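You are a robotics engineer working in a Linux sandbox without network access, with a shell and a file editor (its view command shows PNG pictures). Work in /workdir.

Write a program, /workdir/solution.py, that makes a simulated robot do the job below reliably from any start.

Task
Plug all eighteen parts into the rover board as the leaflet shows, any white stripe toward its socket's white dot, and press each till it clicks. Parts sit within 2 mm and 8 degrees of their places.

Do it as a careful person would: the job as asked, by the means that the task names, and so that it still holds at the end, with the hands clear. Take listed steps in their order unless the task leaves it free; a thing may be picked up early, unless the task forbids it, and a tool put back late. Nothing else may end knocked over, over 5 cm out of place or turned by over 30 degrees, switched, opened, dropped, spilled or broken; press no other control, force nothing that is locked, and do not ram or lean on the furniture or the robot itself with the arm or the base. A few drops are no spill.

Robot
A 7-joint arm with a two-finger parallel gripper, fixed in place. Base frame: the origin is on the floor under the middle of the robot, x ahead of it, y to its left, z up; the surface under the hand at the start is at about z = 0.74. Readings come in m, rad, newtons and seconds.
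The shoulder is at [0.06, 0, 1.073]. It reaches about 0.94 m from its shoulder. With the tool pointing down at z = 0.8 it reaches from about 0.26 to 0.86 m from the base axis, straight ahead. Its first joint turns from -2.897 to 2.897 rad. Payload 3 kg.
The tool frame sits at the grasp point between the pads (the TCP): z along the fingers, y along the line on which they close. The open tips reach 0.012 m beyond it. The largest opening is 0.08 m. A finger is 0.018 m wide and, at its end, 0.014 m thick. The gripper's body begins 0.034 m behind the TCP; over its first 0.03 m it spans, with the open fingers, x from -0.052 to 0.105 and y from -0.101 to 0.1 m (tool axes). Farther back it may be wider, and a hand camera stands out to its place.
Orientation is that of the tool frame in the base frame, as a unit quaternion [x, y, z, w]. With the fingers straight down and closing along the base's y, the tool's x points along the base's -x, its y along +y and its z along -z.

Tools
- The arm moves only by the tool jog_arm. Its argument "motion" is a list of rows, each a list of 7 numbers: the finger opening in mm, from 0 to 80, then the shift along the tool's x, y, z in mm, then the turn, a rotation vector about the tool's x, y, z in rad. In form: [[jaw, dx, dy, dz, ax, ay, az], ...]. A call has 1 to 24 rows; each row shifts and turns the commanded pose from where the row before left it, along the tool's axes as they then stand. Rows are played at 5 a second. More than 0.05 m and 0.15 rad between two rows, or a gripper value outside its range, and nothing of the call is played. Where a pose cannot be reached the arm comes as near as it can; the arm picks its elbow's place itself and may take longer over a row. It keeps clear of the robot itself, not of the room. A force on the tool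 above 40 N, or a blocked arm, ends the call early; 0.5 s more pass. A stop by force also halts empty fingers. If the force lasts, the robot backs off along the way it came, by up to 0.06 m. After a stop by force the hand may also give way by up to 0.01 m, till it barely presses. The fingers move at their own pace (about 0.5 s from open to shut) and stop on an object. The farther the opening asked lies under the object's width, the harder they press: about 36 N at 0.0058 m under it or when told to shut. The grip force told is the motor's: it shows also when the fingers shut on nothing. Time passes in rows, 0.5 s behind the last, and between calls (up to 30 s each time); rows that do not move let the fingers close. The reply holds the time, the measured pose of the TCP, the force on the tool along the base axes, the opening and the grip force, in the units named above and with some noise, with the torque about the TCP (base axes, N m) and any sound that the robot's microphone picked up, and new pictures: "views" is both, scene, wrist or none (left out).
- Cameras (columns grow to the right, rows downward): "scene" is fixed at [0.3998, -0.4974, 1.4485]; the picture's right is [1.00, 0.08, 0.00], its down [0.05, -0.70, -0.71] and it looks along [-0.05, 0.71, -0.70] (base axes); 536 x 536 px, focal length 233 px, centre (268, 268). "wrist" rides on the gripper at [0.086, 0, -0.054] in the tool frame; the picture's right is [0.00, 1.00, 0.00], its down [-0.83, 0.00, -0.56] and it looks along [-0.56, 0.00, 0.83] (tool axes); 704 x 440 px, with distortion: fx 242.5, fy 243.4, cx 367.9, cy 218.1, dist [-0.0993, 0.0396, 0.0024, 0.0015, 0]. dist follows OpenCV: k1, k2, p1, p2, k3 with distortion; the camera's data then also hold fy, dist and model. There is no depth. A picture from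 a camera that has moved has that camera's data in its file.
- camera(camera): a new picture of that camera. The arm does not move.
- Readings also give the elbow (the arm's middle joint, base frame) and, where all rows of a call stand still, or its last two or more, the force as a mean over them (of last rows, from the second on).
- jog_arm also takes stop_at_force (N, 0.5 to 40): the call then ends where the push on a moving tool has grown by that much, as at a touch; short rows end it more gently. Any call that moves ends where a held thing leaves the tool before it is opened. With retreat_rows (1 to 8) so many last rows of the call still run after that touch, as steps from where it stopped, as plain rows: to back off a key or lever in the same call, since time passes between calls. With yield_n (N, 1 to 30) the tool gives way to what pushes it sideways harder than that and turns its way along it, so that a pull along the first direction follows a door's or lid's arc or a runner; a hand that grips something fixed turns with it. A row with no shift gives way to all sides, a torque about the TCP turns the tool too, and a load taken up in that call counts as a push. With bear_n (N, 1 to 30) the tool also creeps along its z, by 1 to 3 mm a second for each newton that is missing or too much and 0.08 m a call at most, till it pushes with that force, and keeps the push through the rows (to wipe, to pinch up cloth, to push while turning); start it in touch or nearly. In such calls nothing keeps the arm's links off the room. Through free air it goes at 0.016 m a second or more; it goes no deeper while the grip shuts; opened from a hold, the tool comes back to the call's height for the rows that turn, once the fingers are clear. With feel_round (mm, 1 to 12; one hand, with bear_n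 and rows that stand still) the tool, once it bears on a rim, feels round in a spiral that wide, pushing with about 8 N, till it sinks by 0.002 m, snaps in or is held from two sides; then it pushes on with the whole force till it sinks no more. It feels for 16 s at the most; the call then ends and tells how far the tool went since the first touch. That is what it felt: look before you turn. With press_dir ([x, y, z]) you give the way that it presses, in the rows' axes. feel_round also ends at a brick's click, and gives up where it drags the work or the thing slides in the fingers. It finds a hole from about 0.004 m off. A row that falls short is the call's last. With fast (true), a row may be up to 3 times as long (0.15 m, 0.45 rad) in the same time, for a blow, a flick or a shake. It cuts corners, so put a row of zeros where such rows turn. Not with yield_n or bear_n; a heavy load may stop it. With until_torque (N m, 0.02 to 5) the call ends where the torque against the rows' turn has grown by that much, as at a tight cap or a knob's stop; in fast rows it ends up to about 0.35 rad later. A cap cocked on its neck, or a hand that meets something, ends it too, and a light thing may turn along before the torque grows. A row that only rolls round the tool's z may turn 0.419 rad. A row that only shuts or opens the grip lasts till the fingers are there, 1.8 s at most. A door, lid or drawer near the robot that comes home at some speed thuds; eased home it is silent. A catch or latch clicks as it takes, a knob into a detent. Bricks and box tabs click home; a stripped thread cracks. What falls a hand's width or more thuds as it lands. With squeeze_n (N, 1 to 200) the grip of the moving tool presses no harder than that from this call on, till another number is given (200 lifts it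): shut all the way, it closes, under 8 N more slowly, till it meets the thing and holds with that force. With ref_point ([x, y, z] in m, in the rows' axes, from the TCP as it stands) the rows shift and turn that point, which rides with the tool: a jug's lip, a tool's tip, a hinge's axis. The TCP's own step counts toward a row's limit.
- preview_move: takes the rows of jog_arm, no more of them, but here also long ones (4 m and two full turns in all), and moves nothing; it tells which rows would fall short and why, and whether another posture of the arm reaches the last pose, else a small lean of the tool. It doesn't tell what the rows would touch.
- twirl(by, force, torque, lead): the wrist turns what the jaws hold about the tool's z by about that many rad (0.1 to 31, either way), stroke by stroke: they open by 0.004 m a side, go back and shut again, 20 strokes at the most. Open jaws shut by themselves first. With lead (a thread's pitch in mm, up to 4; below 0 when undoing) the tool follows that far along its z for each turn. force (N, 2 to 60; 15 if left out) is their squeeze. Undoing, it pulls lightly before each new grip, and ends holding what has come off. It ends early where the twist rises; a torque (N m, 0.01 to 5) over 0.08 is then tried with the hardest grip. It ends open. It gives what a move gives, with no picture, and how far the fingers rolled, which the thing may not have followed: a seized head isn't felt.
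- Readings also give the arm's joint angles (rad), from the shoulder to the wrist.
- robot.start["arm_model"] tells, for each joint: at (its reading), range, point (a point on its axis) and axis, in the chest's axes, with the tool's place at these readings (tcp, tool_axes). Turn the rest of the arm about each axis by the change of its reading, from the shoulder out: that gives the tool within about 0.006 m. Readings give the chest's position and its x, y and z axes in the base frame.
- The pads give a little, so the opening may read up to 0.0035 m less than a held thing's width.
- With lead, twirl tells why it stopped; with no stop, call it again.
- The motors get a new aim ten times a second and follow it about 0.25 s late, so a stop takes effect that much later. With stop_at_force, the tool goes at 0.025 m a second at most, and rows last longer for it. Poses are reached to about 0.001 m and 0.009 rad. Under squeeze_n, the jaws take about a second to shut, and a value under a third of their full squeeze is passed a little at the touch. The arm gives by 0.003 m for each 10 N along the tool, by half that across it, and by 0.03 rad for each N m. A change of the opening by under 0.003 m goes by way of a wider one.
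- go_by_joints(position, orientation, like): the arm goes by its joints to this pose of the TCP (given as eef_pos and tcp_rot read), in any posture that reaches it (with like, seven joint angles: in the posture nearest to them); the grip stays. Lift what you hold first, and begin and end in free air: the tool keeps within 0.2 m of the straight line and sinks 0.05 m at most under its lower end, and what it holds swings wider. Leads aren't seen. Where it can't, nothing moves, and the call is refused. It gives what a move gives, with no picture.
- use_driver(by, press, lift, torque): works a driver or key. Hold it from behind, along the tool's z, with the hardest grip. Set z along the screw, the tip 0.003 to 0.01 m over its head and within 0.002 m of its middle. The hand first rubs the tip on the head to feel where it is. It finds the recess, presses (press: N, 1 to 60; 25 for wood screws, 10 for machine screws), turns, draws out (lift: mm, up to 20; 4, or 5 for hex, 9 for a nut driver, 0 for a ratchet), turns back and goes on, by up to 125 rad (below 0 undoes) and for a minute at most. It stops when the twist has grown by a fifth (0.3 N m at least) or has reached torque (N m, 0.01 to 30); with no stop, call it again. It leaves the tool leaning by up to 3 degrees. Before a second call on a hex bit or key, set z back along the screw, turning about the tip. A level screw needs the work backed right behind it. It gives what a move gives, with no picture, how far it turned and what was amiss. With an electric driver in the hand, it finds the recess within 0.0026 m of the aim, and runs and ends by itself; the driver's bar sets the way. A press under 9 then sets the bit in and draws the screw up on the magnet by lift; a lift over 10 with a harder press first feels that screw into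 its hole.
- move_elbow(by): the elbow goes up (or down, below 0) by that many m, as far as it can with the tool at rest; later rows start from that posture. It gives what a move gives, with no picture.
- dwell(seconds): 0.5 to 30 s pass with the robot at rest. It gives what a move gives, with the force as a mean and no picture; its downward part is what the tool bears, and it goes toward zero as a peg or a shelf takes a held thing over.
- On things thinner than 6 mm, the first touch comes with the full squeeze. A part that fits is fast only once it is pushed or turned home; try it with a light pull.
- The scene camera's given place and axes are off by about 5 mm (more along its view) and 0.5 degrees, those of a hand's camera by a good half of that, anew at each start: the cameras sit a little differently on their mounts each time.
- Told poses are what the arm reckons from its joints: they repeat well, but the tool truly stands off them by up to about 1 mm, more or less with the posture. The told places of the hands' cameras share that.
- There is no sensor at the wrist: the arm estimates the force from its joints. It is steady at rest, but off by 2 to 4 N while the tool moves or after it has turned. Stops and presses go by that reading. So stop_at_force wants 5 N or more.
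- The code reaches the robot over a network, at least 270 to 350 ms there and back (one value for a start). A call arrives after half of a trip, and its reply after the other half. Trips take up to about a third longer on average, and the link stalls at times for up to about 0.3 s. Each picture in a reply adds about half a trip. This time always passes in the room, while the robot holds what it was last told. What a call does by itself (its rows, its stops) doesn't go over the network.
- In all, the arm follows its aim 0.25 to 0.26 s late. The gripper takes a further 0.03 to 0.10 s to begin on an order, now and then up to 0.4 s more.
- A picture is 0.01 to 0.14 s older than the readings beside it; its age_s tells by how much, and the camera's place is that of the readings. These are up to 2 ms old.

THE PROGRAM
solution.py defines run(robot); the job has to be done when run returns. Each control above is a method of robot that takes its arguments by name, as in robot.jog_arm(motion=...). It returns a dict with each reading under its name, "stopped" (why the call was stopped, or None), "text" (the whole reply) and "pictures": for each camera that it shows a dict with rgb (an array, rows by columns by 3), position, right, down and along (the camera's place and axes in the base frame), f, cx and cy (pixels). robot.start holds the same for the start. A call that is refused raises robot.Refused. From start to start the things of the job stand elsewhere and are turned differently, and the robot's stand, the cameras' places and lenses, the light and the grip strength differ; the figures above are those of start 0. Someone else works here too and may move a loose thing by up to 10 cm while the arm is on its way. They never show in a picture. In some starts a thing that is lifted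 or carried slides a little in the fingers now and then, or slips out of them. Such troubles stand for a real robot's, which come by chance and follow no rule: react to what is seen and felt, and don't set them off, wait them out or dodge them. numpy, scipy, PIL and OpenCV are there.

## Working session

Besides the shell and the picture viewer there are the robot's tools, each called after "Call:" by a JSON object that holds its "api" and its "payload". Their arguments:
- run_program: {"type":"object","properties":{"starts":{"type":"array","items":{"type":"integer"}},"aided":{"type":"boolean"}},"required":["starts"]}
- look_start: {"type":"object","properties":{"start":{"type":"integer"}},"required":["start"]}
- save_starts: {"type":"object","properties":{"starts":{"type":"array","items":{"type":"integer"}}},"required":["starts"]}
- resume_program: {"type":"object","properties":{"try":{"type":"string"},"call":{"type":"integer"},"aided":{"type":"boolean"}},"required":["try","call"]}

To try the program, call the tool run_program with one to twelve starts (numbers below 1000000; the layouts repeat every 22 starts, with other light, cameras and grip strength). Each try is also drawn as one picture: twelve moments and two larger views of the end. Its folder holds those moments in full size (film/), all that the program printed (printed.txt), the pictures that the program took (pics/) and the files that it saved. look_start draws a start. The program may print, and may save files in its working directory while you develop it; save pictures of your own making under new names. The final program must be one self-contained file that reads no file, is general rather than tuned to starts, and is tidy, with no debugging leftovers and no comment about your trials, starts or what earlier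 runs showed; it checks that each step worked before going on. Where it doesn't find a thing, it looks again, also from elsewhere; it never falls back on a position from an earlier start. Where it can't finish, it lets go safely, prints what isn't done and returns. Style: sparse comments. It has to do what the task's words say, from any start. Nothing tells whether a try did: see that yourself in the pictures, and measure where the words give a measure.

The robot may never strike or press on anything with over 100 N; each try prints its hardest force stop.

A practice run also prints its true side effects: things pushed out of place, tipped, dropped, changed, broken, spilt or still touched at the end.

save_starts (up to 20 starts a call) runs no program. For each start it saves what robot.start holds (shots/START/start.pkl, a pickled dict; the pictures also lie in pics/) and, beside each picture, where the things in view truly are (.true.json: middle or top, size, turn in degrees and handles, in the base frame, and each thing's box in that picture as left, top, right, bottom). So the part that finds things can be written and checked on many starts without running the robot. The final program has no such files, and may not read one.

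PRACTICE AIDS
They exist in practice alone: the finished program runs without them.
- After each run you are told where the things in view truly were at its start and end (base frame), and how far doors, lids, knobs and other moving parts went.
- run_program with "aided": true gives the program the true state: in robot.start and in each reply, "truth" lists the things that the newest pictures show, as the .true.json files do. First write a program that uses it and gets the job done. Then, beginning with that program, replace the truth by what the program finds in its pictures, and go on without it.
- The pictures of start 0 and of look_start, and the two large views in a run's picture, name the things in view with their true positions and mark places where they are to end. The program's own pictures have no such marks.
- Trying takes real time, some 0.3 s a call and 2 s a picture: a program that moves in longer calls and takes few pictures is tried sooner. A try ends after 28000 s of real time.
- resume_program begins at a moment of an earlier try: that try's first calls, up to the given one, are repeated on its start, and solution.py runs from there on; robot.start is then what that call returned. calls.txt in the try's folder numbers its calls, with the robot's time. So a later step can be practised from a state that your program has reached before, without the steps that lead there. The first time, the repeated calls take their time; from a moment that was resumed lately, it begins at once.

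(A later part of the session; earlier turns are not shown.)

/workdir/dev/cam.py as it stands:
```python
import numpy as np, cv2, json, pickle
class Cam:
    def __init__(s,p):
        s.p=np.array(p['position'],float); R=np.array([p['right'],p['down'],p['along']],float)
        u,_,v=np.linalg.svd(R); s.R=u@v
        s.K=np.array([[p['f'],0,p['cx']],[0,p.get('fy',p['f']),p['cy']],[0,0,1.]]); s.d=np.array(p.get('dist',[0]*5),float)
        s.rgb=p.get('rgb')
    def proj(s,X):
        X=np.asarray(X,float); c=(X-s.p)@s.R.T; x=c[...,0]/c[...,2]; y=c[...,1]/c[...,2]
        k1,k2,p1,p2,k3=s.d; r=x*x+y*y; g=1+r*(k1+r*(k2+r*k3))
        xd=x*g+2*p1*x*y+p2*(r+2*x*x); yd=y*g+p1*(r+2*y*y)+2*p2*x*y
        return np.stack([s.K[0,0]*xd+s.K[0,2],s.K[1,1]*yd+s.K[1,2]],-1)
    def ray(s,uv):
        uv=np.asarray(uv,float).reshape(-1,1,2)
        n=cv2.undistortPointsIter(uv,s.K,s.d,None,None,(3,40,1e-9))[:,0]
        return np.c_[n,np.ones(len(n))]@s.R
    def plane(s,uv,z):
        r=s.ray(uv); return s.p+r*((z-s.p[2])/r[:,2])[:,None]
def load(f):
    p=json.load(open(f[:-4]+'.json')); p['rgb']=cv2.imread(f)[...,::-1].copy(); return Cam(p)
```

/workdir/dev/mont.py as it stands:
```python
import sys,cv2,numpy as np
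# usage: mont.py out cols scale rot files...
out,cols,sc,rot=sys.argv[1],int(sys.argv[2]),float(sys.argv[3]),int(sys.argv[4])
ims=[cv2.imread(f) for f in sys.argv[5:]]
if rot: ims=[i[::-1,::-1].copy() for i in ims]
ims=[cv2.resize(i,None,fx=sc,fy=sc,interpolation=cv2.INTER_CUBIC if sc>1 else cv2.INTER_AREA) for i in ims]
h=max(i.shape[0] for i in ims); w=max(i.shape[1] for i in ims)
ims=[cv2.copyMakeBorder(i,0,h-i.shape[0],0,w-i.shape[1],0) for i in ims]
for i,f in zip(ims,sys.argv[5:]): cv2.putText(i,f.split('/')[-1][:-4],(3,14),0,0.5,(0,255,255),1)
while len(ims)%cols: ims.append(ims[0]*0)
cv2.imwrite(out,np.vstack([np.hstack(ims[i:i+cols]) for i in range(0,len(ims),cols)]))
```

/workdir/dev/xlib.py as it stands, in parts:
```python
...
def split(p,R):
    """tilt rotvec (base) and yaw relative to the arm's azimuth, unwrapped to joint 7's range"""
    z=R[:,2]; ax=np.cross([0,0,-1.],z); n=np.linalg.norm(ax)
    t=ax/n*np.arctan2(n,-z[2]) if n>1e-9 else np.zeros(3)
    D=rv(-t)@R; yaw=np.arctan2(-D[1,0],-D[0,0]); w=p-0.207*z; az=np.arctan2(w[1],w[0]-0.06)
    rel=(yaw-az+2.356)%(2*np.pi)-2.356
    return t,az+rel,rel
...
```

Call:
{"api": "run_program", "payload": {"starts": [0], "aided": true}}

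```text
start 0: the program ran to its end; ended at 648 s after 283 calls; force stops 0; side effects: none; picture: runs/004_start0/film.png
truly, at the start (base frame, m): controller module middle [0.492, 0.401, 0.754], turned 1.0 degrees; gyro module middle [0.253, 0.823, 0.748], turned 128.0 degrees; radio module middle [0.643, 0.351, 0.752], turned 15.0 degrees; regulator module middle [0.495, 0.221, 0.751], turned -6.0 degrees; buzzer module middle [0.404, 0.44, 0.755], turned 5.0 degrees; motor driver module middle [0.181, 0.601, 0.748], turned -50.0 degrees; motor driver module middle [0.29, 0.76, 0.75], turned 41.0 degrees; motor driver module middle [0.263, 0.626, 0.758], turned -99.0 degrees; motor driver module middle [0.361, 0.465, 0.758], turned -134.0 degrees; relay middle [0.221, 0.524, 0.751], turned 13.0 degrees; relay middle [0.361, 0.31, 0.751], turned -67.0 degrees; terminal plug middle [0.47, 0.457, 0.75], turned 167.0 degrees; terminal plug middle [0.131, 0.713, 0.75], turned 96.0 degrees; terminal plug middle [0.437, 0.349, 0.757], turned 24.0 degrees; brown fuse middle [0.416, 0.766, 0.75], turned -4.0 degrees; red fuse middle [0.665, 0.402, 0.75], turned -66.0 degrees
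truly, at the end (base frame, m): controller module middle [0.492, 0.401, 0.754], turned 1.0 degrees; radio module middle [0.643, 0.351, 0.752], turned 15.0 degrees; regulator module middle [0.495, 0.221, 0.751], turned -6.0 degrees; buzzer module middle [0.404, 0.44, 0.755], turned 5.0 degrees; motor driver module middle [0.361, 0.465, 0.758], turned -134.0 degrees; relay middle [0.361, 0.31, 0.751], turned -67.0 degrees; terminal plug middle [0.47, 0.457, 0.75], turned 167.0 degrees; terminal plug middle [0.598, 0.25, 0.75], turned -134.0 degrees; terminal plug middle [0.437, 0.349, 0.757], turned 24.0 degrees; red fuse middle [0.665, 0.402, 0.75], turned -66.0 degrees; blue fuse middle [0.325, 0.368, 0.743], turned -71.0 degrees
0 controller module 29 36
1 gyro module 29 36
2 radio module 46 59
3 regulator module 65 82
4 buzzer module 84 104
5 motor driver module 103 130
6 motor driver module 109 140
7 motor driver module 128 161
8 motor driver module 147 185
9 relay 166 213
10 relay 184 236
resync (array([-1.49, -2.5 ,  1.3 ]), array([-0.4, -4.5,  1.5]))
11 terminal plug 203 259
12 terminal plug 203 259
13 terminal plug 222 289
resync (array([3.45, 0.56, 0.8 ]), array([ 2.8,  3.5, -7.3]))
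14 brown fuse 225 293
15 red fuse 229 301
16 blue fuse 248 338
17 terminal plug 267 371
resync (array([1.4, 1.5, 2.7]), array([ 0., -4.,  4.]))
```

```bash
cd /workdir; ls runs; cat > dev/crops.py <<'E'
import sys,pickle,cv2,numpy as np
sys.path.insert(0,'/workdir/dev')
from cam import *
def crop(c,X,half=0.022,n=300):
    """virtual pinhole view toward X, world z up"""
    a=np.array(X)-c.p; d=np.linalg.norm(a); a/=d
    r=np.cross(a,[0,0,1.]); r/=np.linalg.norm(r); dn=np.cross(a,r)
    g=(np.arange(n)+.5)/n*2*half-half
    P=np.array(X)+g[None,:,None]*r+g[:,None,None]*dn
    m=c.proj(P).astype(np.float32)
    return cv2.remap(c.rgb,m[...,0],m[...,1],cv2.INTER_CUBIC)
def grid(ims,cols):
    ims=list(ims)
    while len(ims)%cols: ims.append(ims[0]*0)
    return np.vstack([np.hstack(ims[i:i+cols]) for i in range(0,len(ims),cols)])
def gam(im,g=0.7): return (255*(im/255.)**g).astype(np.uint8)
if __name__=='__main__':
    L=pickle.load(open(sys.argv[1],'rb'))
    by={}
    for o in L:
        if o['tag'] and isinstance(o['tag'][0],int) and 'wrist' in o['pictures']: by.setdefault(o['tag'][0],[]).append(o)
    for i,os_ in by.items():
        X=os_[0]['tag'][2]; name=os_[0]['tag'][1]
        ts=[t for o in os_ for t in o['truth'] if t['name']==name]
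        if ts: X=min(ts,key=lambda t:np.linalg.norm(np.subtract(t['centre'],X)))['centre']
        half=0.03 if 'contr' in name else 0.021
        cv2.imwrite(f'/tmp/p{i}.png',gam(grid([crop(Cam(o['pictures']['wrist']),X,half,330) for o in os_[:16]],4))[...,::-1])
        print(i,name,X,len(os_))
E
python3 dev/crops.py runs/004_start0/log.pkl; ls runs/004_start0/pics/*scene.png
```

```text
002_start2
003_start0
004_start0
0 controller module [0.492, 0.401, 0.754] 17
2 radio module [0.643, 0.351, 0.752] 15
3 regulator module [0.495, 0.221, 0.751] 17
4 buzzer module [0.404, 0.44, 0.755] 17
5 motor driver module [0.181, 0.601, 0.748] 17
6 motor driver module [0.29, 0.76, 0.75] 4
7 motor driver module [0.263, 0.626, 0.758] 17
8 motor driver module [0.361, 0.465, 0.758] 17
9 relay [0.221, 0.524, 0.751] 17
10 relay [0.361, 0.31, 0.751] 16
11 terminal plug [0.47, 0.457, 0.75] 17
13 terminal plug [0.437, 0.349, 0.757] 17
14 brown fuse [0.416, 0.766, 0.75] 1
15 red fuse [0.665, 0.402, 0.75] 2
16 blue fuse [0.325, 0.368, 0.743] 17
17 terminal plug [0.598, 0.25, 0.75] 17
runs/004_start0/pics/000_scene.png
runs/004_start0/pics/322_scene.png
runs/004_start0/pics/323_scene.png
runs/004_start0/pics/324_scene.png
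runs/004_start0/pics/325_scene.png
runs/004_start0/pics/326_scene.png
runs/004_start0/pics/327_scene.png
runs/004_start0/pics/328_scene.png
runs/004_start0/pics/329_scene.png
runs/004_start0/pics/330_scene.png
```

View /tmp/p7.png

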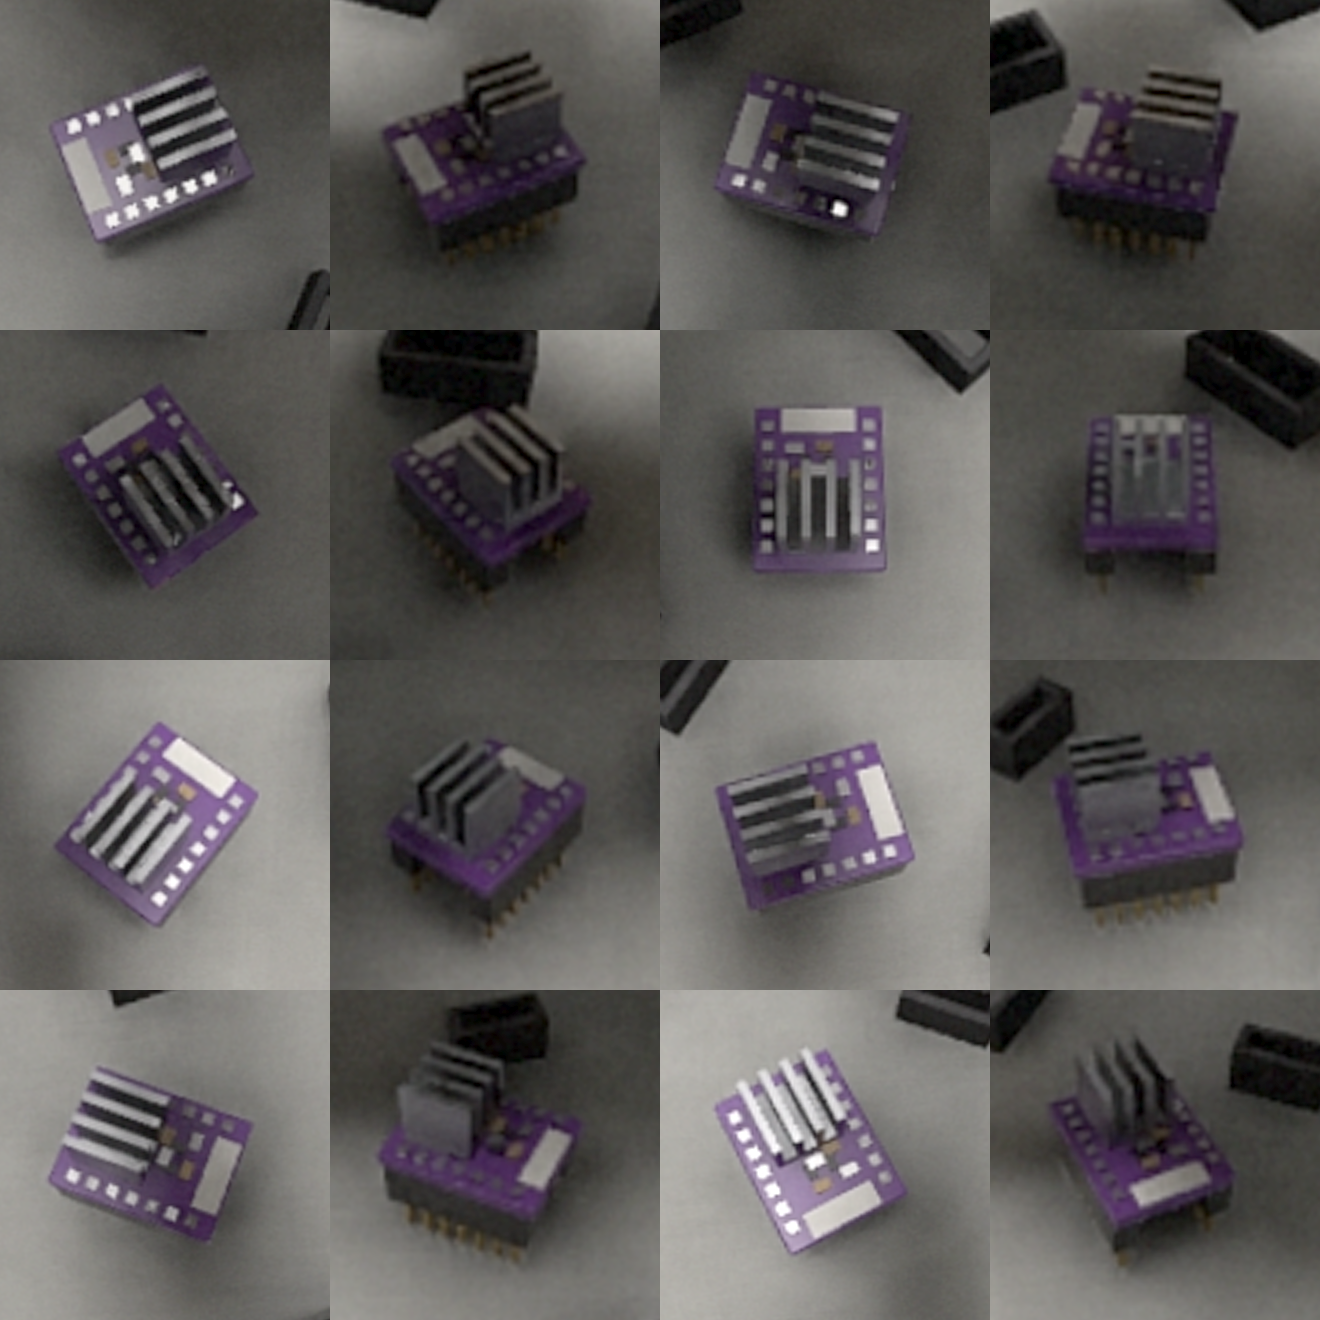

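```bash
cd /workdir; python3 - <<'E'
import cv2,numpy as np
def pick(i,idx):
    im=cv2.imread(f'/tmp/p{i}.png'); return np.hstack([im[(k//4)*330:(k//4+1)*330,(k%4)*330:(k%4+1)*330] for k in idx])
cv2.imwrite('/tmp/a.png',np.vstack([pick(0,[0,3,7,11]),pick(2,[0,3,7,11]),pick(3,[0,3,7,11]),pick(4,[0,3,7,11])]))
cv2.imwrite('/tmp/b.png',np.vstack([pick(9,[0,3,7,11]),pick(13,[0,3,7,11]),pick(16,[0,3,7,11]),pick(5,[0,3,7,11])]))
ims=[cv2.imread(f'runs/004_start0/pics/{k}_scene.png')[100:420,110:430] for k in range(322,331)]
ims=[cv2.resize(i,None,fx=1.4,fy=1.4,interpolation=cv2.INTER_CUBIC) for i in ims]
cv2.imwrite('/tmp/c.png',np.vstack([np.hstack(ims[i:i+3]) for i in (0,3,6)]))
E
```

```text
(no output)
```

View /tmp/a.png

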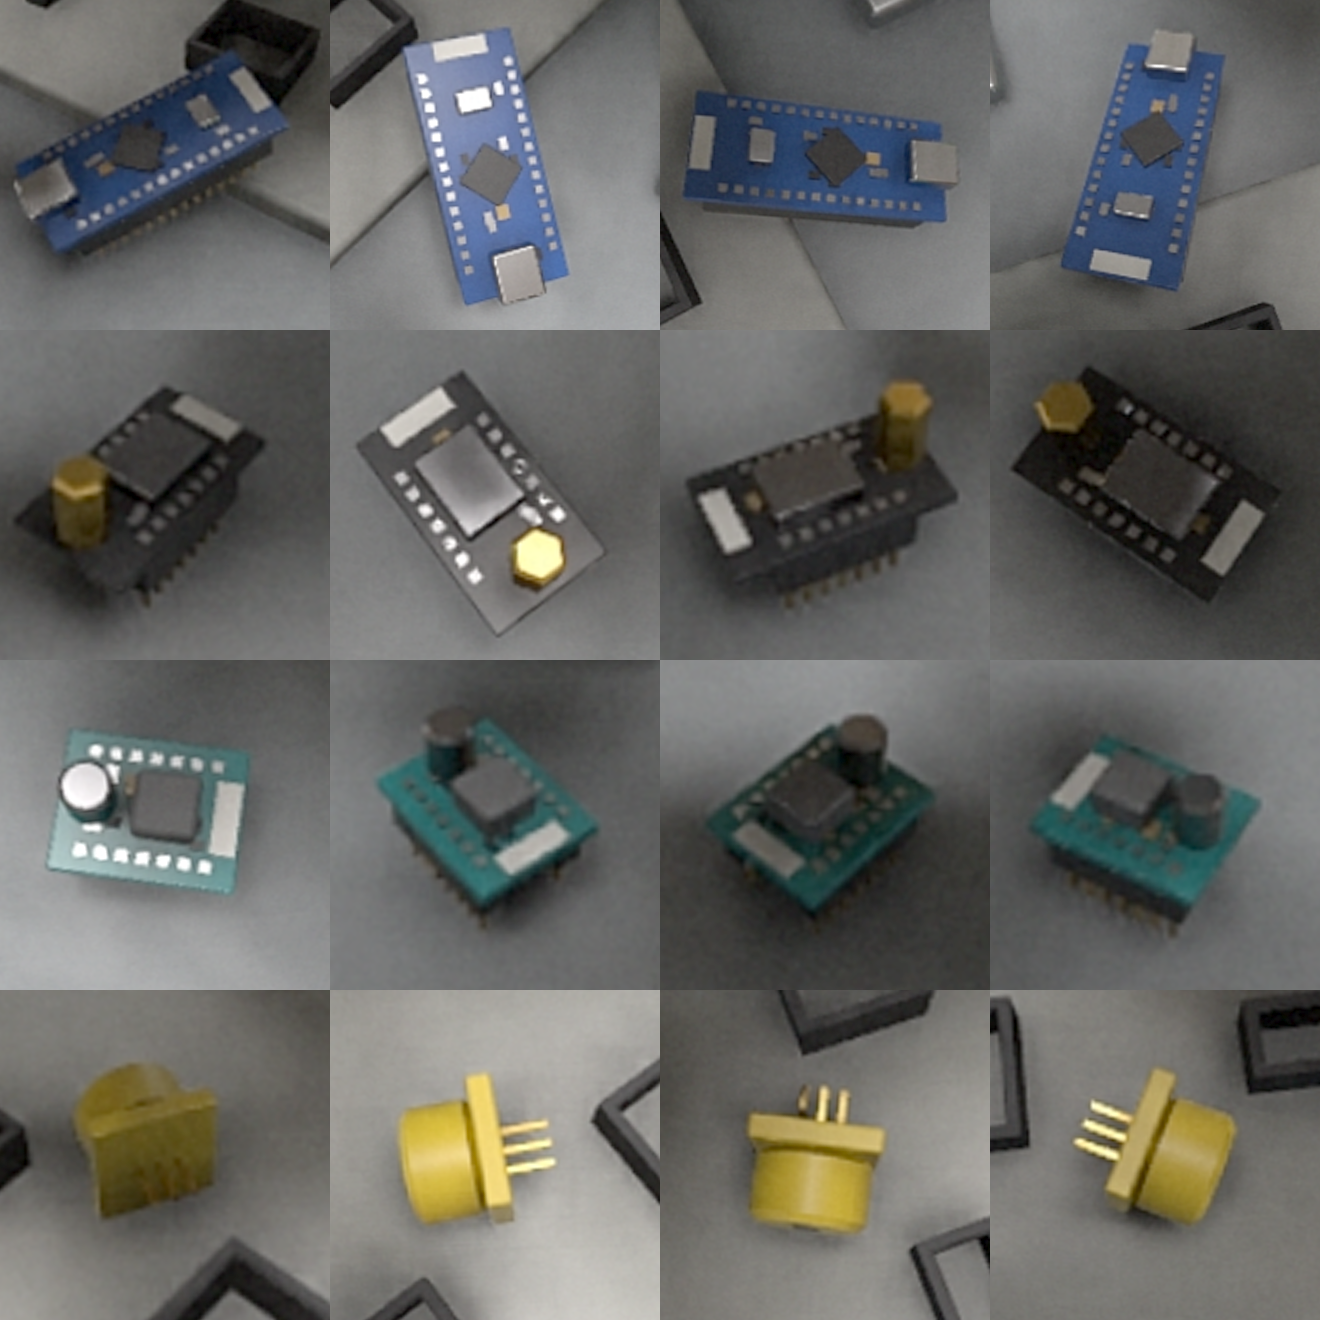

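View /tmp/b.png

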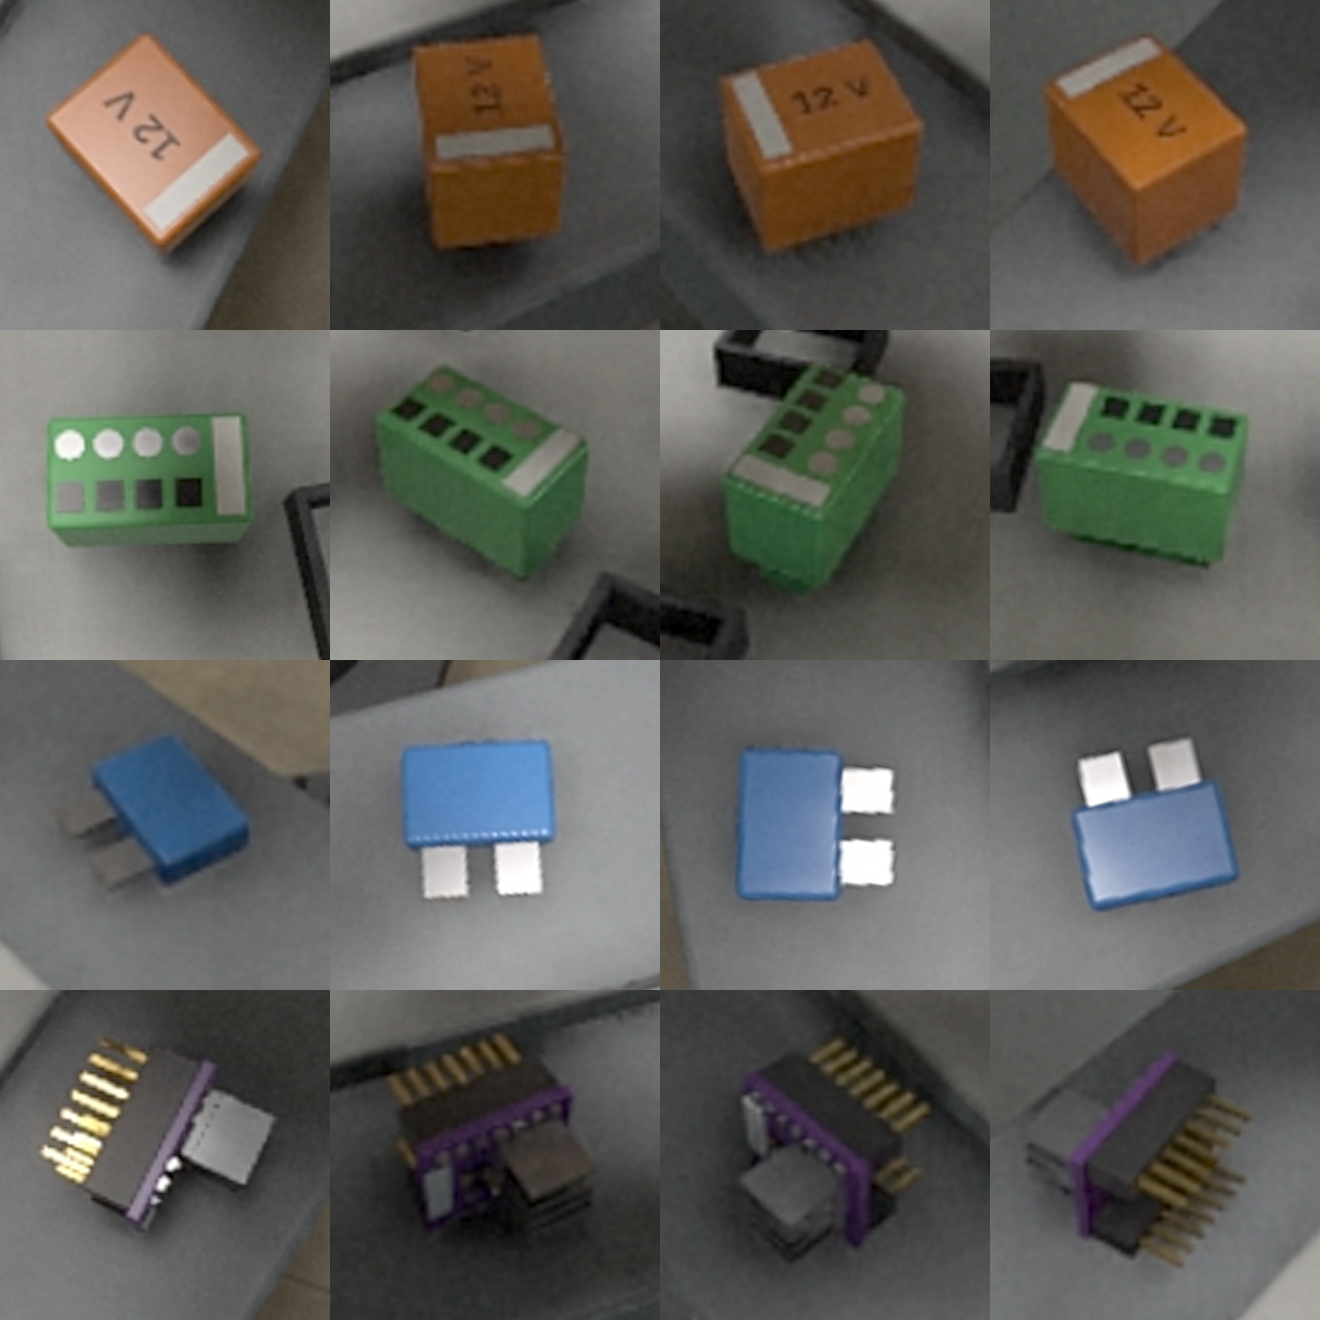

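View /tmp/c.png

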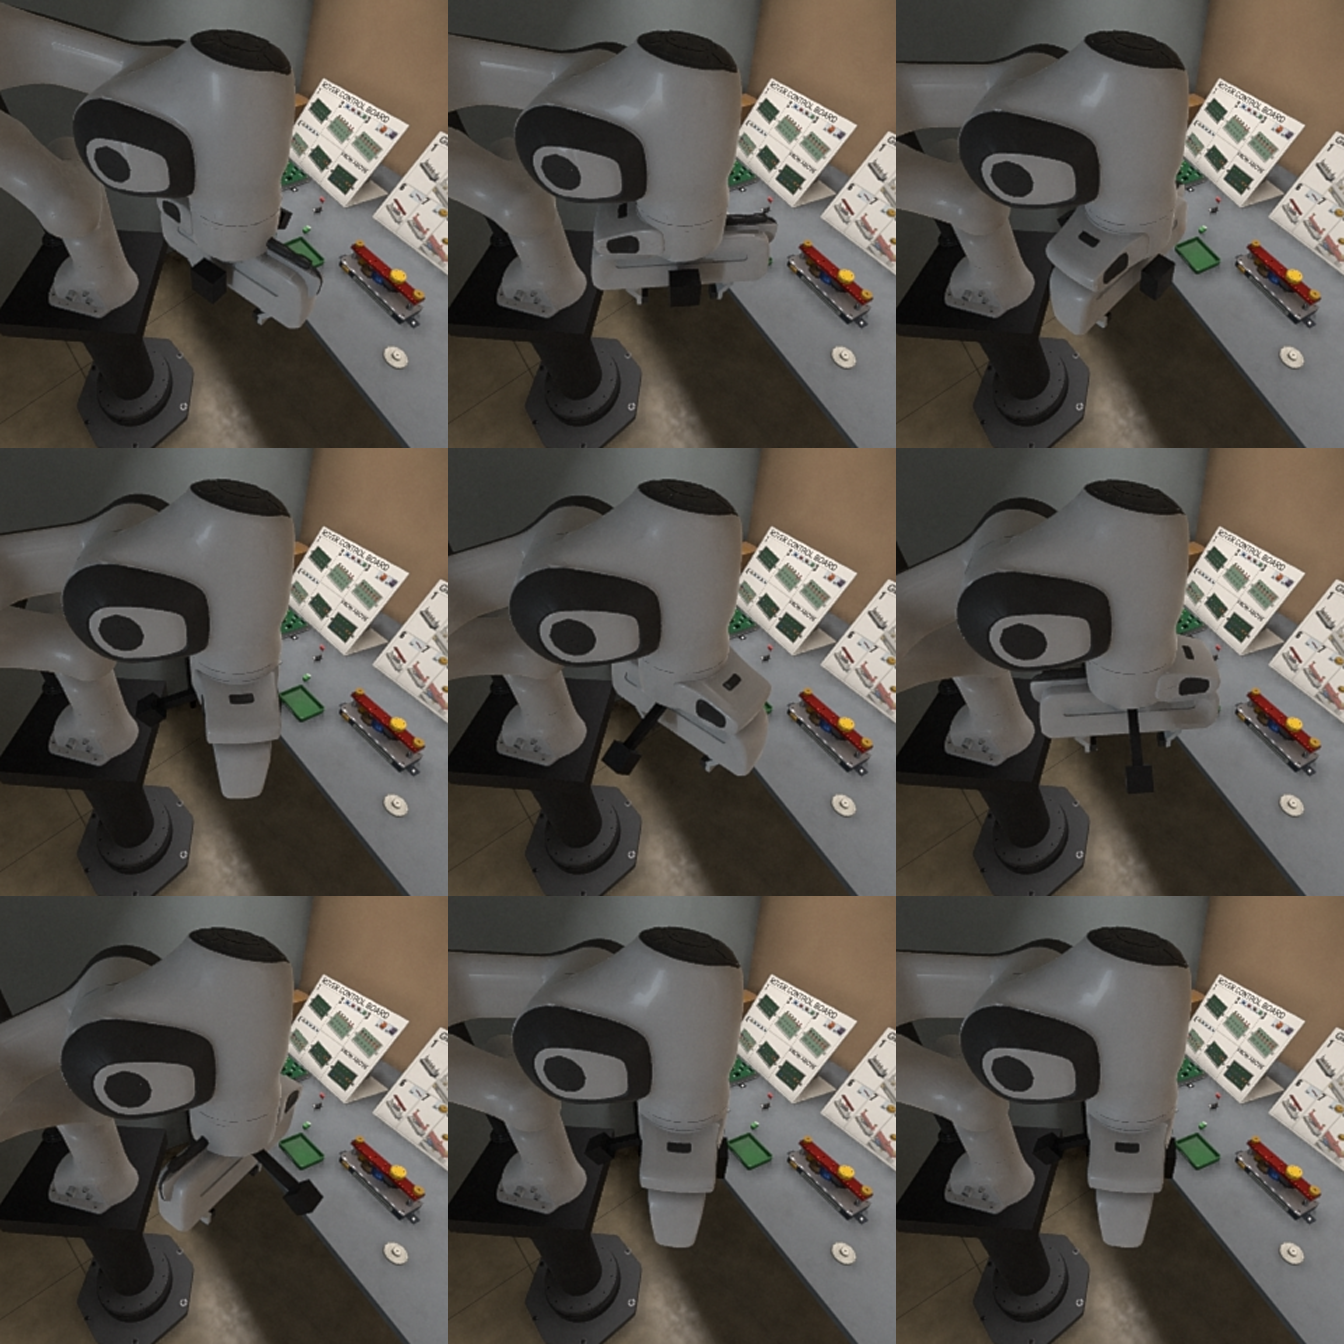

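```bash
cd /workdir
cat > dev/calib0.py <<'E'
import sys,pickle; sys.path.insert(0,'/workdir/dev')
from cam import *
from scipy.optimize import least_squares
from scipy.spatial.transform import Rotation as Rot
L3=[o for o in pickle.load(open('runs/003_start0/log.pkl','rb'))][:11]
L4=[o for o in pickle.load(open('runs/004_start0/log.pkl','rb')) if o['tag']==('board',) and 'wrist' in o['pictures']]
obs=L3+L4; cams=[Cam(o['pictures']['wrist']) for o in obs]
px=np.array([[393,392],[485,393],[579,395],[677,397],[350,492],[454,496],[563,500],[675,503],[795,505],[899,507],[306,623],[508,635],[649,641],[806,644]])
uv=np.array([703,439])-(px-0.5)/2
for z in (0.75,0.755,0.76,0.765):
    X=cams[1].plane(uv,z); s=[]
    for c in cams:
        q=c.proj(X).astype(np.float32); s.append(cv2.remap(c.rgb[...,0],q[None,:,0],q[None,:,1],1).mean())
    print(z,np.mean(s))
def find(c,X):
    g=np.linspace(-0.006,0.006,49); P=X+np.stack(np.broadcast_arrays(g[None],g[:,None],0*g[None]),-1)
    q=c.proj(P).astype(np.float32)
    if q.min()<2 or q[...,0].max()>701 or q[...,1].max()>390: return None
    im=cv2.remap(c.rgb[...,0].astype(np.float32),q[...,0],q[...,1],cv2.INTER_CUBIC)
    hi=np.percentile(im,93); lo=np.percentile(im,40)
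    if hi-lo<30: return None
    n,l,st,ce=cv2.connectedComponentsWithStats((im>(hi+lo)/2).astype(np.uint8))
    k=1+np.argmax(st[1:,4]); ys,xs=np.nonzero(l==k); ev=np.linalg.eigvalsh(np.cov(xs,ys))
    d=np.sqrt(st[k,4]/np.pi)*2*0.25
    if ev[0]/ev[1]<0.85 or st[k,0]==0 or st[k,1]==0 or st[k,0]+st[k,2]==49 or st[k,1]+st[k,3]==49: return None
    w=np.clip((im-lo)/(hi-lo)*2-0.5,0,1)*cv2.dilate((l==k).astype(np.uint8),np.ones((5,5)))
    return c.proj((P*w[...,None]).sum((0,1))/w.sum()),d
X=cams[1].plane(uv,0.758)
def adj(c,x):
    import copy; d=copy.copy(c); d.p=c.p+x[:3]*1e-3@c.R; d.R=Rot.from_rotvec(x[3:6]*1e-3).as_matrix()@c.R
    if len(x)>6:
        d.K=c.K+np.array([[x[6],0,x[8]],[0,x[7],x[9]],[0,0,0]]); d.d=c.d+np.r_[x[10:14]*1e-2,0]
    return d
x=np.zeros(6)
for it,nx in enumerate((6,6,14)):
    M=[(i,j,*r) for i,c in enumerate(cams) for j in range(14) if (r:=find(adj(c,x),X[j])) is not None]
    I=np.array([m[0] for m in M]); J=np.array([m[1] for m in M]); U=np.array([m[2] for m in M])
    def res(v):
        Y=v[nx:].reshape(-1,3)*1e-3; out=np.zeros_like(U)
        for i in set(I): out[I==i]=adj(cams[i],v[:nx]).proj(Y[J[I==i]])-U[I==i]
        return out.ravel()
    r=least_squares(res,np.r_[x[:6],np.zeros(nx-6),X.ravel()*1e3],loss='soft_l1',f_scale=0.3)
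    x=r.x[:nx]; X=r.x[nx:].reshape(-1,3)*1e-3
    sd=np.sqrt(np.diag(np.linalg.pinv(r.jac.T@r.jac)))[:nx]*np.std(r.fun)
    print(len(M),'rms',np.std(r.fun),'diam',np.median([m[3] for m in M]),'\n',np.round(x,2),'\n',np.round(sd,2))
    a=X[9]-X[4]; a[2]=0; a/=np.linalg.norm(a); B=np.array([a,[-a[1],a[0],0],[0,0,1]])
    if it: print(np.degrees(np.arctan2(a[1],a[0])),X[4]); print(np.round((X-X[4]*[1,1,0])@B.T*1e3,2).T)
    if it==1:
        pickle.dump((x,X,B),open('dev/cal0.pkl','wb'))
        for i in sorted(set(I)): print(i,(I==i).sum(),np.round(r.fun.reshape(-1,2)[I==i].mean(0),2),np.round(r.fun.reshape(-1,2)[I==i].std(0),2),end=' | ')
E
python3 dev/calib0.py
```

```text
0.75 64.12244897959184
0.755 75.7108843537415
0.76 113.03061224489797
0.765 128.0204081632653
125 rms 0.24727855937417229 diam 6.206085419025319 
 [-1.38  3.09 -4.48 -4.76  0.98 -0.23] 
 [0.08 3.92 5.79 0.37 0.38 0.42]
171 rms 0.2789417746873792 diam 6.023896332520351 
 [-1.3   0.59 -0.81 -4.75  1.12  0.44] 
 [0.07 4.21 6.21 0.4  0.37 0.42]
52.84811927973197 [-0.02874382 -0.24627679  2.37770392]
[[-524.31 1067.71 1053.08 1038.42    0.   1020.19 1005.54  990.87  974.91
   960.91  987.21  962.94  947.01  929.07]
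 [ 251.53  140.6   101.39   62.31    0.    158.05  118.91   79.81   37.24
    -0.    211.47  146.61  104.07   56.26]
 [2218.06  763.04  762.89  762.83 2377.7   763.02  762.9   762.8   762.73
   762.71  763.26  762.99  762.86  762.73]]
0 11 [-0.08  0.04] [0.07 0.1 ] | 1 10 [0.13 0.1 ] [0.08 0.07] | 2 10 [0.08 0.02] [0.18 0.07] | 3 11 [-0.08 -0.12] [0.17 0.18] | 4 10 [-0.03 -0.11] [0.07 0.08] | 5 10 [-0.1   0.19] [0.09 0.07] | 6 6 [0.18 0.31] [0.13 0.21] | 7 7 [-0.21  0.13] [0.03 0.08] | 8 1 [0.02 0.14] [0. 0.] | 9 4 [-0.57 -1.96] [0.2  0.32] | 10 9 [0.09 0.14] [0.07 0.07] | 11 11 [-0.12  0.  ] [0.06 0.08] | 12 8 [ 0.07 -0.11] [0.06 0.11] | 13 10 [ 0.16 -0.14] [0.06 0.05] | 14 10 [0.18 0.04] [0.11 0.08] | 15 7 [0.08 0.03] [0.06 0.04] | 16 7 [-0.   -0.21] [0.08 0.12] | 17 8 [-0.14 -0.18] [0.12 0.09] | 18 6 [0.13 0.35] [0.14 0.11] | 19 9 [ 0.11 -0.01] [0.17 0.11] | 20 6 [-0.09 -0.12] [0.21 0.09] | 166 rms 0.27594561642098675 diam 6.017287557812589 
 [-1.4   2.51 -3.74 -5.51  2.35  0.47  0.46  0.3  -0.46 -0.11  0.15 -0.12
 -0.01  0.02] 
 [0.08 4.32 6.39 2.09 2.11 0.48 0.32 0.34 0.53 0.54 0.23 0.12 0.05 0.07]
-151.03320628557316 [1.84933422 1.23805036 1.12853326]
[[ 150.53 1442.71 1440.13 1437.71    0.   1493.14 1490.69 1488.27 1485.68
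  1483.39 1544.83 1540.8  1538.17 1535.26]
 [ 530.85 -171.65 -129.91  -88.31    0.   -168.43 -126.72  -85.05  -39.7
    -0.   -203.94 -134.78  -89.43  -38.51]
 [5449.19  766.37  766.21  766.13 1128.53  766.36  766.22  766.14  766.18
   766.11  766.45  766.25  766.19  766.21]]/workdir/dev/calib0.py:44: RuntimeWarning: invalid value encountered in sqrt
  sd=np.sqrt(np.diag(np.linalg.pinv(r.jac.T@r.jac)))[:nx]*np.std(r.fun)
```

```bash
cd /workdir; cat > dev/calib1.py <<'E'
exec(open('dev/calib0.py').read().split("x=np.zeros(6)")[0].replace("print(z,np.mean(s))","pass"))
X=cams[1].plane(uv,0.7625); x=np.array([-1.3,0,0,-4.75,1.1,0.4]); nx=6
for it in range(2):
    M=[(i,j,*r) for i,c in enumerate(cams) for j in range(14) if i!=9 and (r:=find(adj(c,x),X[j])) is not None and np.linalg.norm(r[0]-adj(c,x).proj(X[j]))<2.5]
    I=np.array([m[0] for m in M]); J=np.array([m[1] for m in M]); U=np.array([m[2] for m in M])
    def res(v):
        Y=np.c_[v[nx:].reshape(-1,2)*1e-3,np.full(14,0.7625)]; out=np.zeros_like(U)
        for i in set(I): out[I==i]=adj(cams[i],v[:nx]).proj(Y[J[I==i]])-U[I==i]
        return out.ravel()
    r=least_squares(res,np.r_[x,X[:,:2].ravel()*1e3],loss='soft_l1',f_scale=0.3)
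    x=r.x[:nx]; X[:,:2]=r.x[nx:].reshape(-1,2)*1e-3
print(x,np.std(r.fun),np.bincount(J))
a=X[9]-X[5]; a/=np.linalg.norm(a); B=np.array([a,[-a[1],a[0],0],[0,0,1]])
O=X[7]; print(O,np.degrees(np.arctan2(a[1],a[0]))); print(np.round((X-O)@B.T*1e3,2).T[:2])
pickle.dump((x,O,B),open('dev/cal0.pkl','wb'))
def ortho(z,k=5,pw=6):
    gx=np.arange(-165,165,1/k)*1e-3; gy=np.arange(100,-100,-1/k)*1e-3
    P=O+gx[None,:,None]*B[0]+gy[:,None,None]*B[1]+[0,0,z*1e-3]
    S=0;W=1e-9
    for i,c in enumerate(cams):
        if i==9: continue
        c=adj(c,x); q=c.proj(P).astype(np.float32); d=np.linalg.norm(P-c.p,axis=-1)
        w=((c.p[2]-P[...,2])/d)**30/d**pw*(q[...,0]>2)*(q[...,0]<701)*(q[...,1]>2)*(q[...,1]<285)
        S=S+cv2.remap(c.rgb.astype(np.float32),q[...,0],q[...,1],cv2.INTER_CUBIC)*w[...,None]; W=W+w
    im=(255*(np.clip(S/W[...,None],0,255)/255)**0.6).astype(np.uint8)
    for v in range(-160,165,20): cv2.putText(im,str(v),((v+165)*k-10,12),0,0.4,(255,255,0)); im[14:24,(v+165)*k]=255
    for v in range(-80,100,20): cv2.putText(im,str(v),(0,(100-v)*k),0,0.4,(255,255,0)); im[(100-v)*k,:30]=255
    return im
cv2.imwrite('/tmp/a.png',ortho(6.5)[...,::-1])
E
python3 dev/calib1.py
```

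```text
[-1.18623498  0.46152633 -0.54707465 -5.00300678  1.91861723  0.0093451 ] 0.17347391233876167 [ 3  7  9 17  1  8 16 18 18 14  9 13 18 17]
[0.5060546  0.59167101 0.7625    ] -57.78774629814007
[[-1.2569e+02 -8.3950e+01 -4.2060e+01 -3.5000e-01 -1.2605e+02 -8.3580e+01
  -4.1770e+01  0.0000e+00  4.5470e+01  8.5250e+01 -1.2225e+02 -5.2730e+01
  -7.2600e+00  4.3800e+01]
 [ 5.0740e+01  5.0740e+01  5.0720e+01  5.0680e+01 -4.0000e-02 -0.0000e+00
   0.0000e+00  0.0000e+00  1.0000e-02 -0.0000e+00 -4.9690e+01 -4.9610e+01
  -4.9590e+01 -4.9570e+01]]
```

View /tmp/a.png

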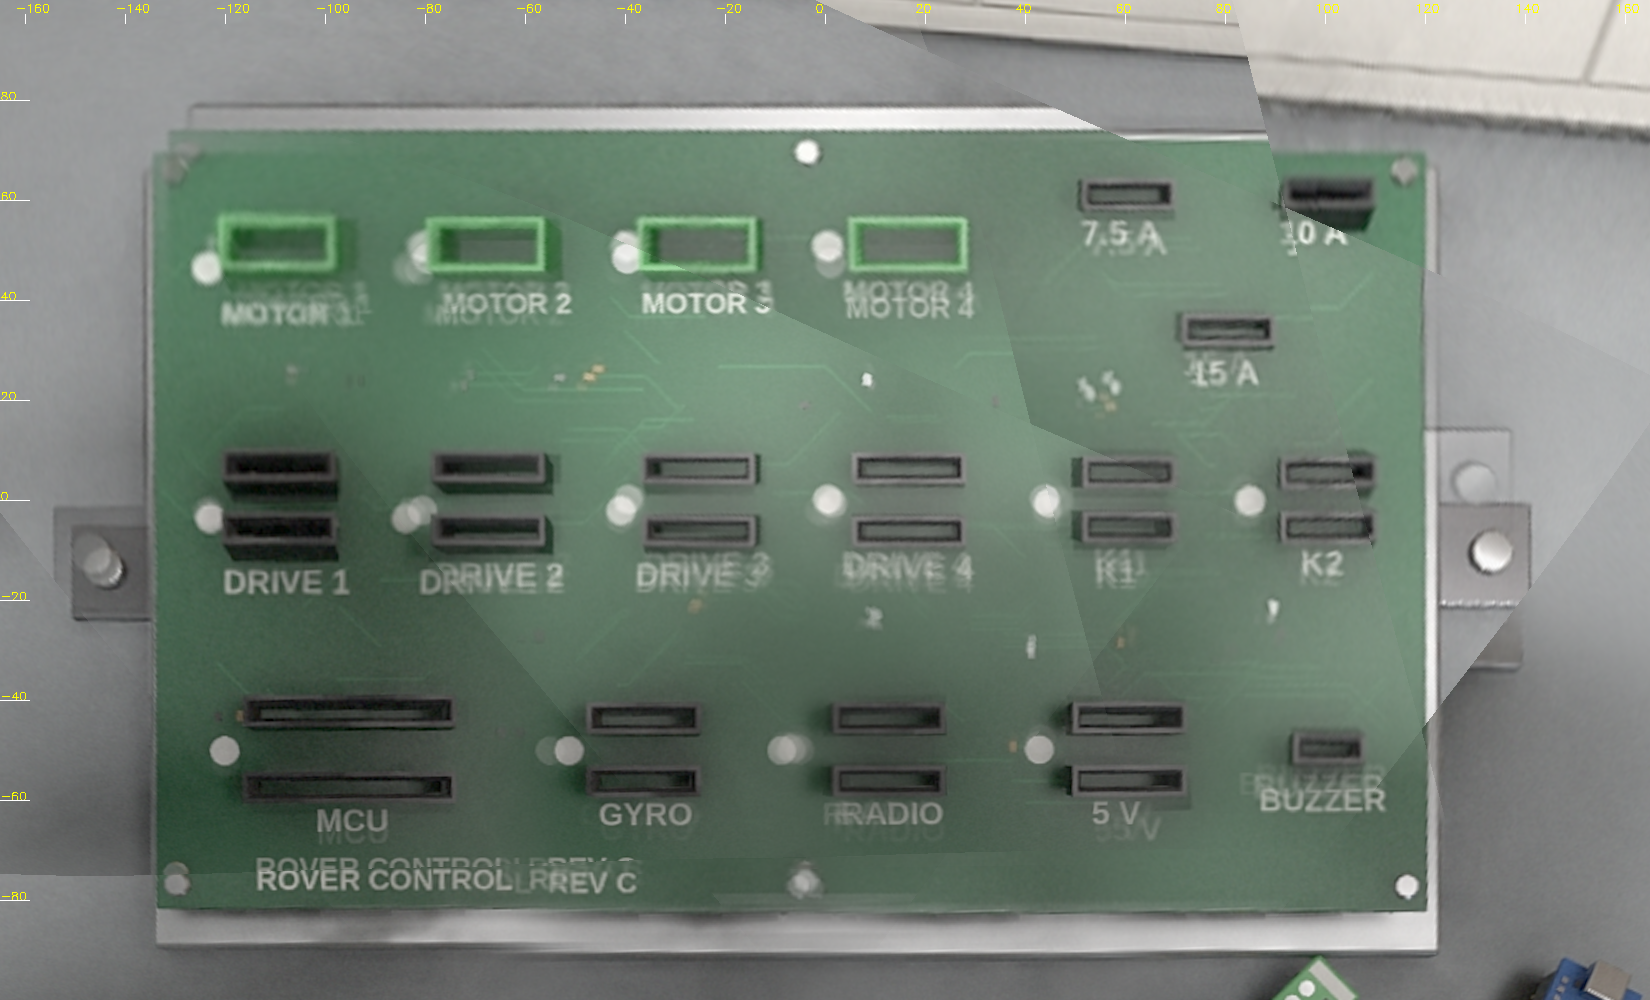

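```bash
cd /workdir; ls runs/004_start0/pics | tail -12; python3 - <<'E'
import cv2,numpy as np,pickle
L=pickle.load(open('runs/004_start0/log.pkl','rb'))
print(L[-1]['text']); print(L[-2]['width'])
g=lambda im:(255*(im/255.)**0.5).astype(np.uint8)[...,::-1]
a=[cv2.resize(g(o['pictures']['wrist']['rgb'][270:430,280:460]),None,fx=4,fy=4,interpolation=cv2.INTER_CUBIC) for o in L[-2:]]
W=[o['pictures']['wrist']['rgb'] for o in L if 'wrist' in o['pictures']][:-2]
m=np.mean(W,0)
b=cv2.resize(g(m[270:430,190:550]),None,fx=4,fy=4,interpolation=cv2.INTER_CUBIC)
cv2.imwrite('/tmp/a.png',np.vstack([np.hstack(a),b]))
E
```

```text
327_scene.json
327_scene.png
328_scene.json
328_scene.png
329_scene.json
329_scene.png
329_wrist.json
329_wrist.png
330_scene.json
330_scene.png
330_wrist.json
330_wrist.png
time: 647.1
eef_pos: [0.3895, -0.2501, 1.1007]
tcp_rot: [-0.001, 1.0, 0.0, -0.003]
ft_force: [0.1, -0.4, 1.1]
mean force: [0.07, -0.44, 0.99]
moment: [0.25, -0.09, 0.1]
width: 0.0
grasp_force: 28.2
joint angles: [-2.482, 0.986, 2.128, 2.368, -0.789, 1.491, 0.021]
elbow: [-0.0861, -0.2019, 1.284]
joints allow a turn about the tool's z of: [2.269, -4.014]
chest position: [0.0001, 0.0, 1.0732]
chest axes: [[1.0, 0.0, 0.0], [0.0, 1.0, 0.0], [0.0, 0.0, 1.0]]
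0.0157
```

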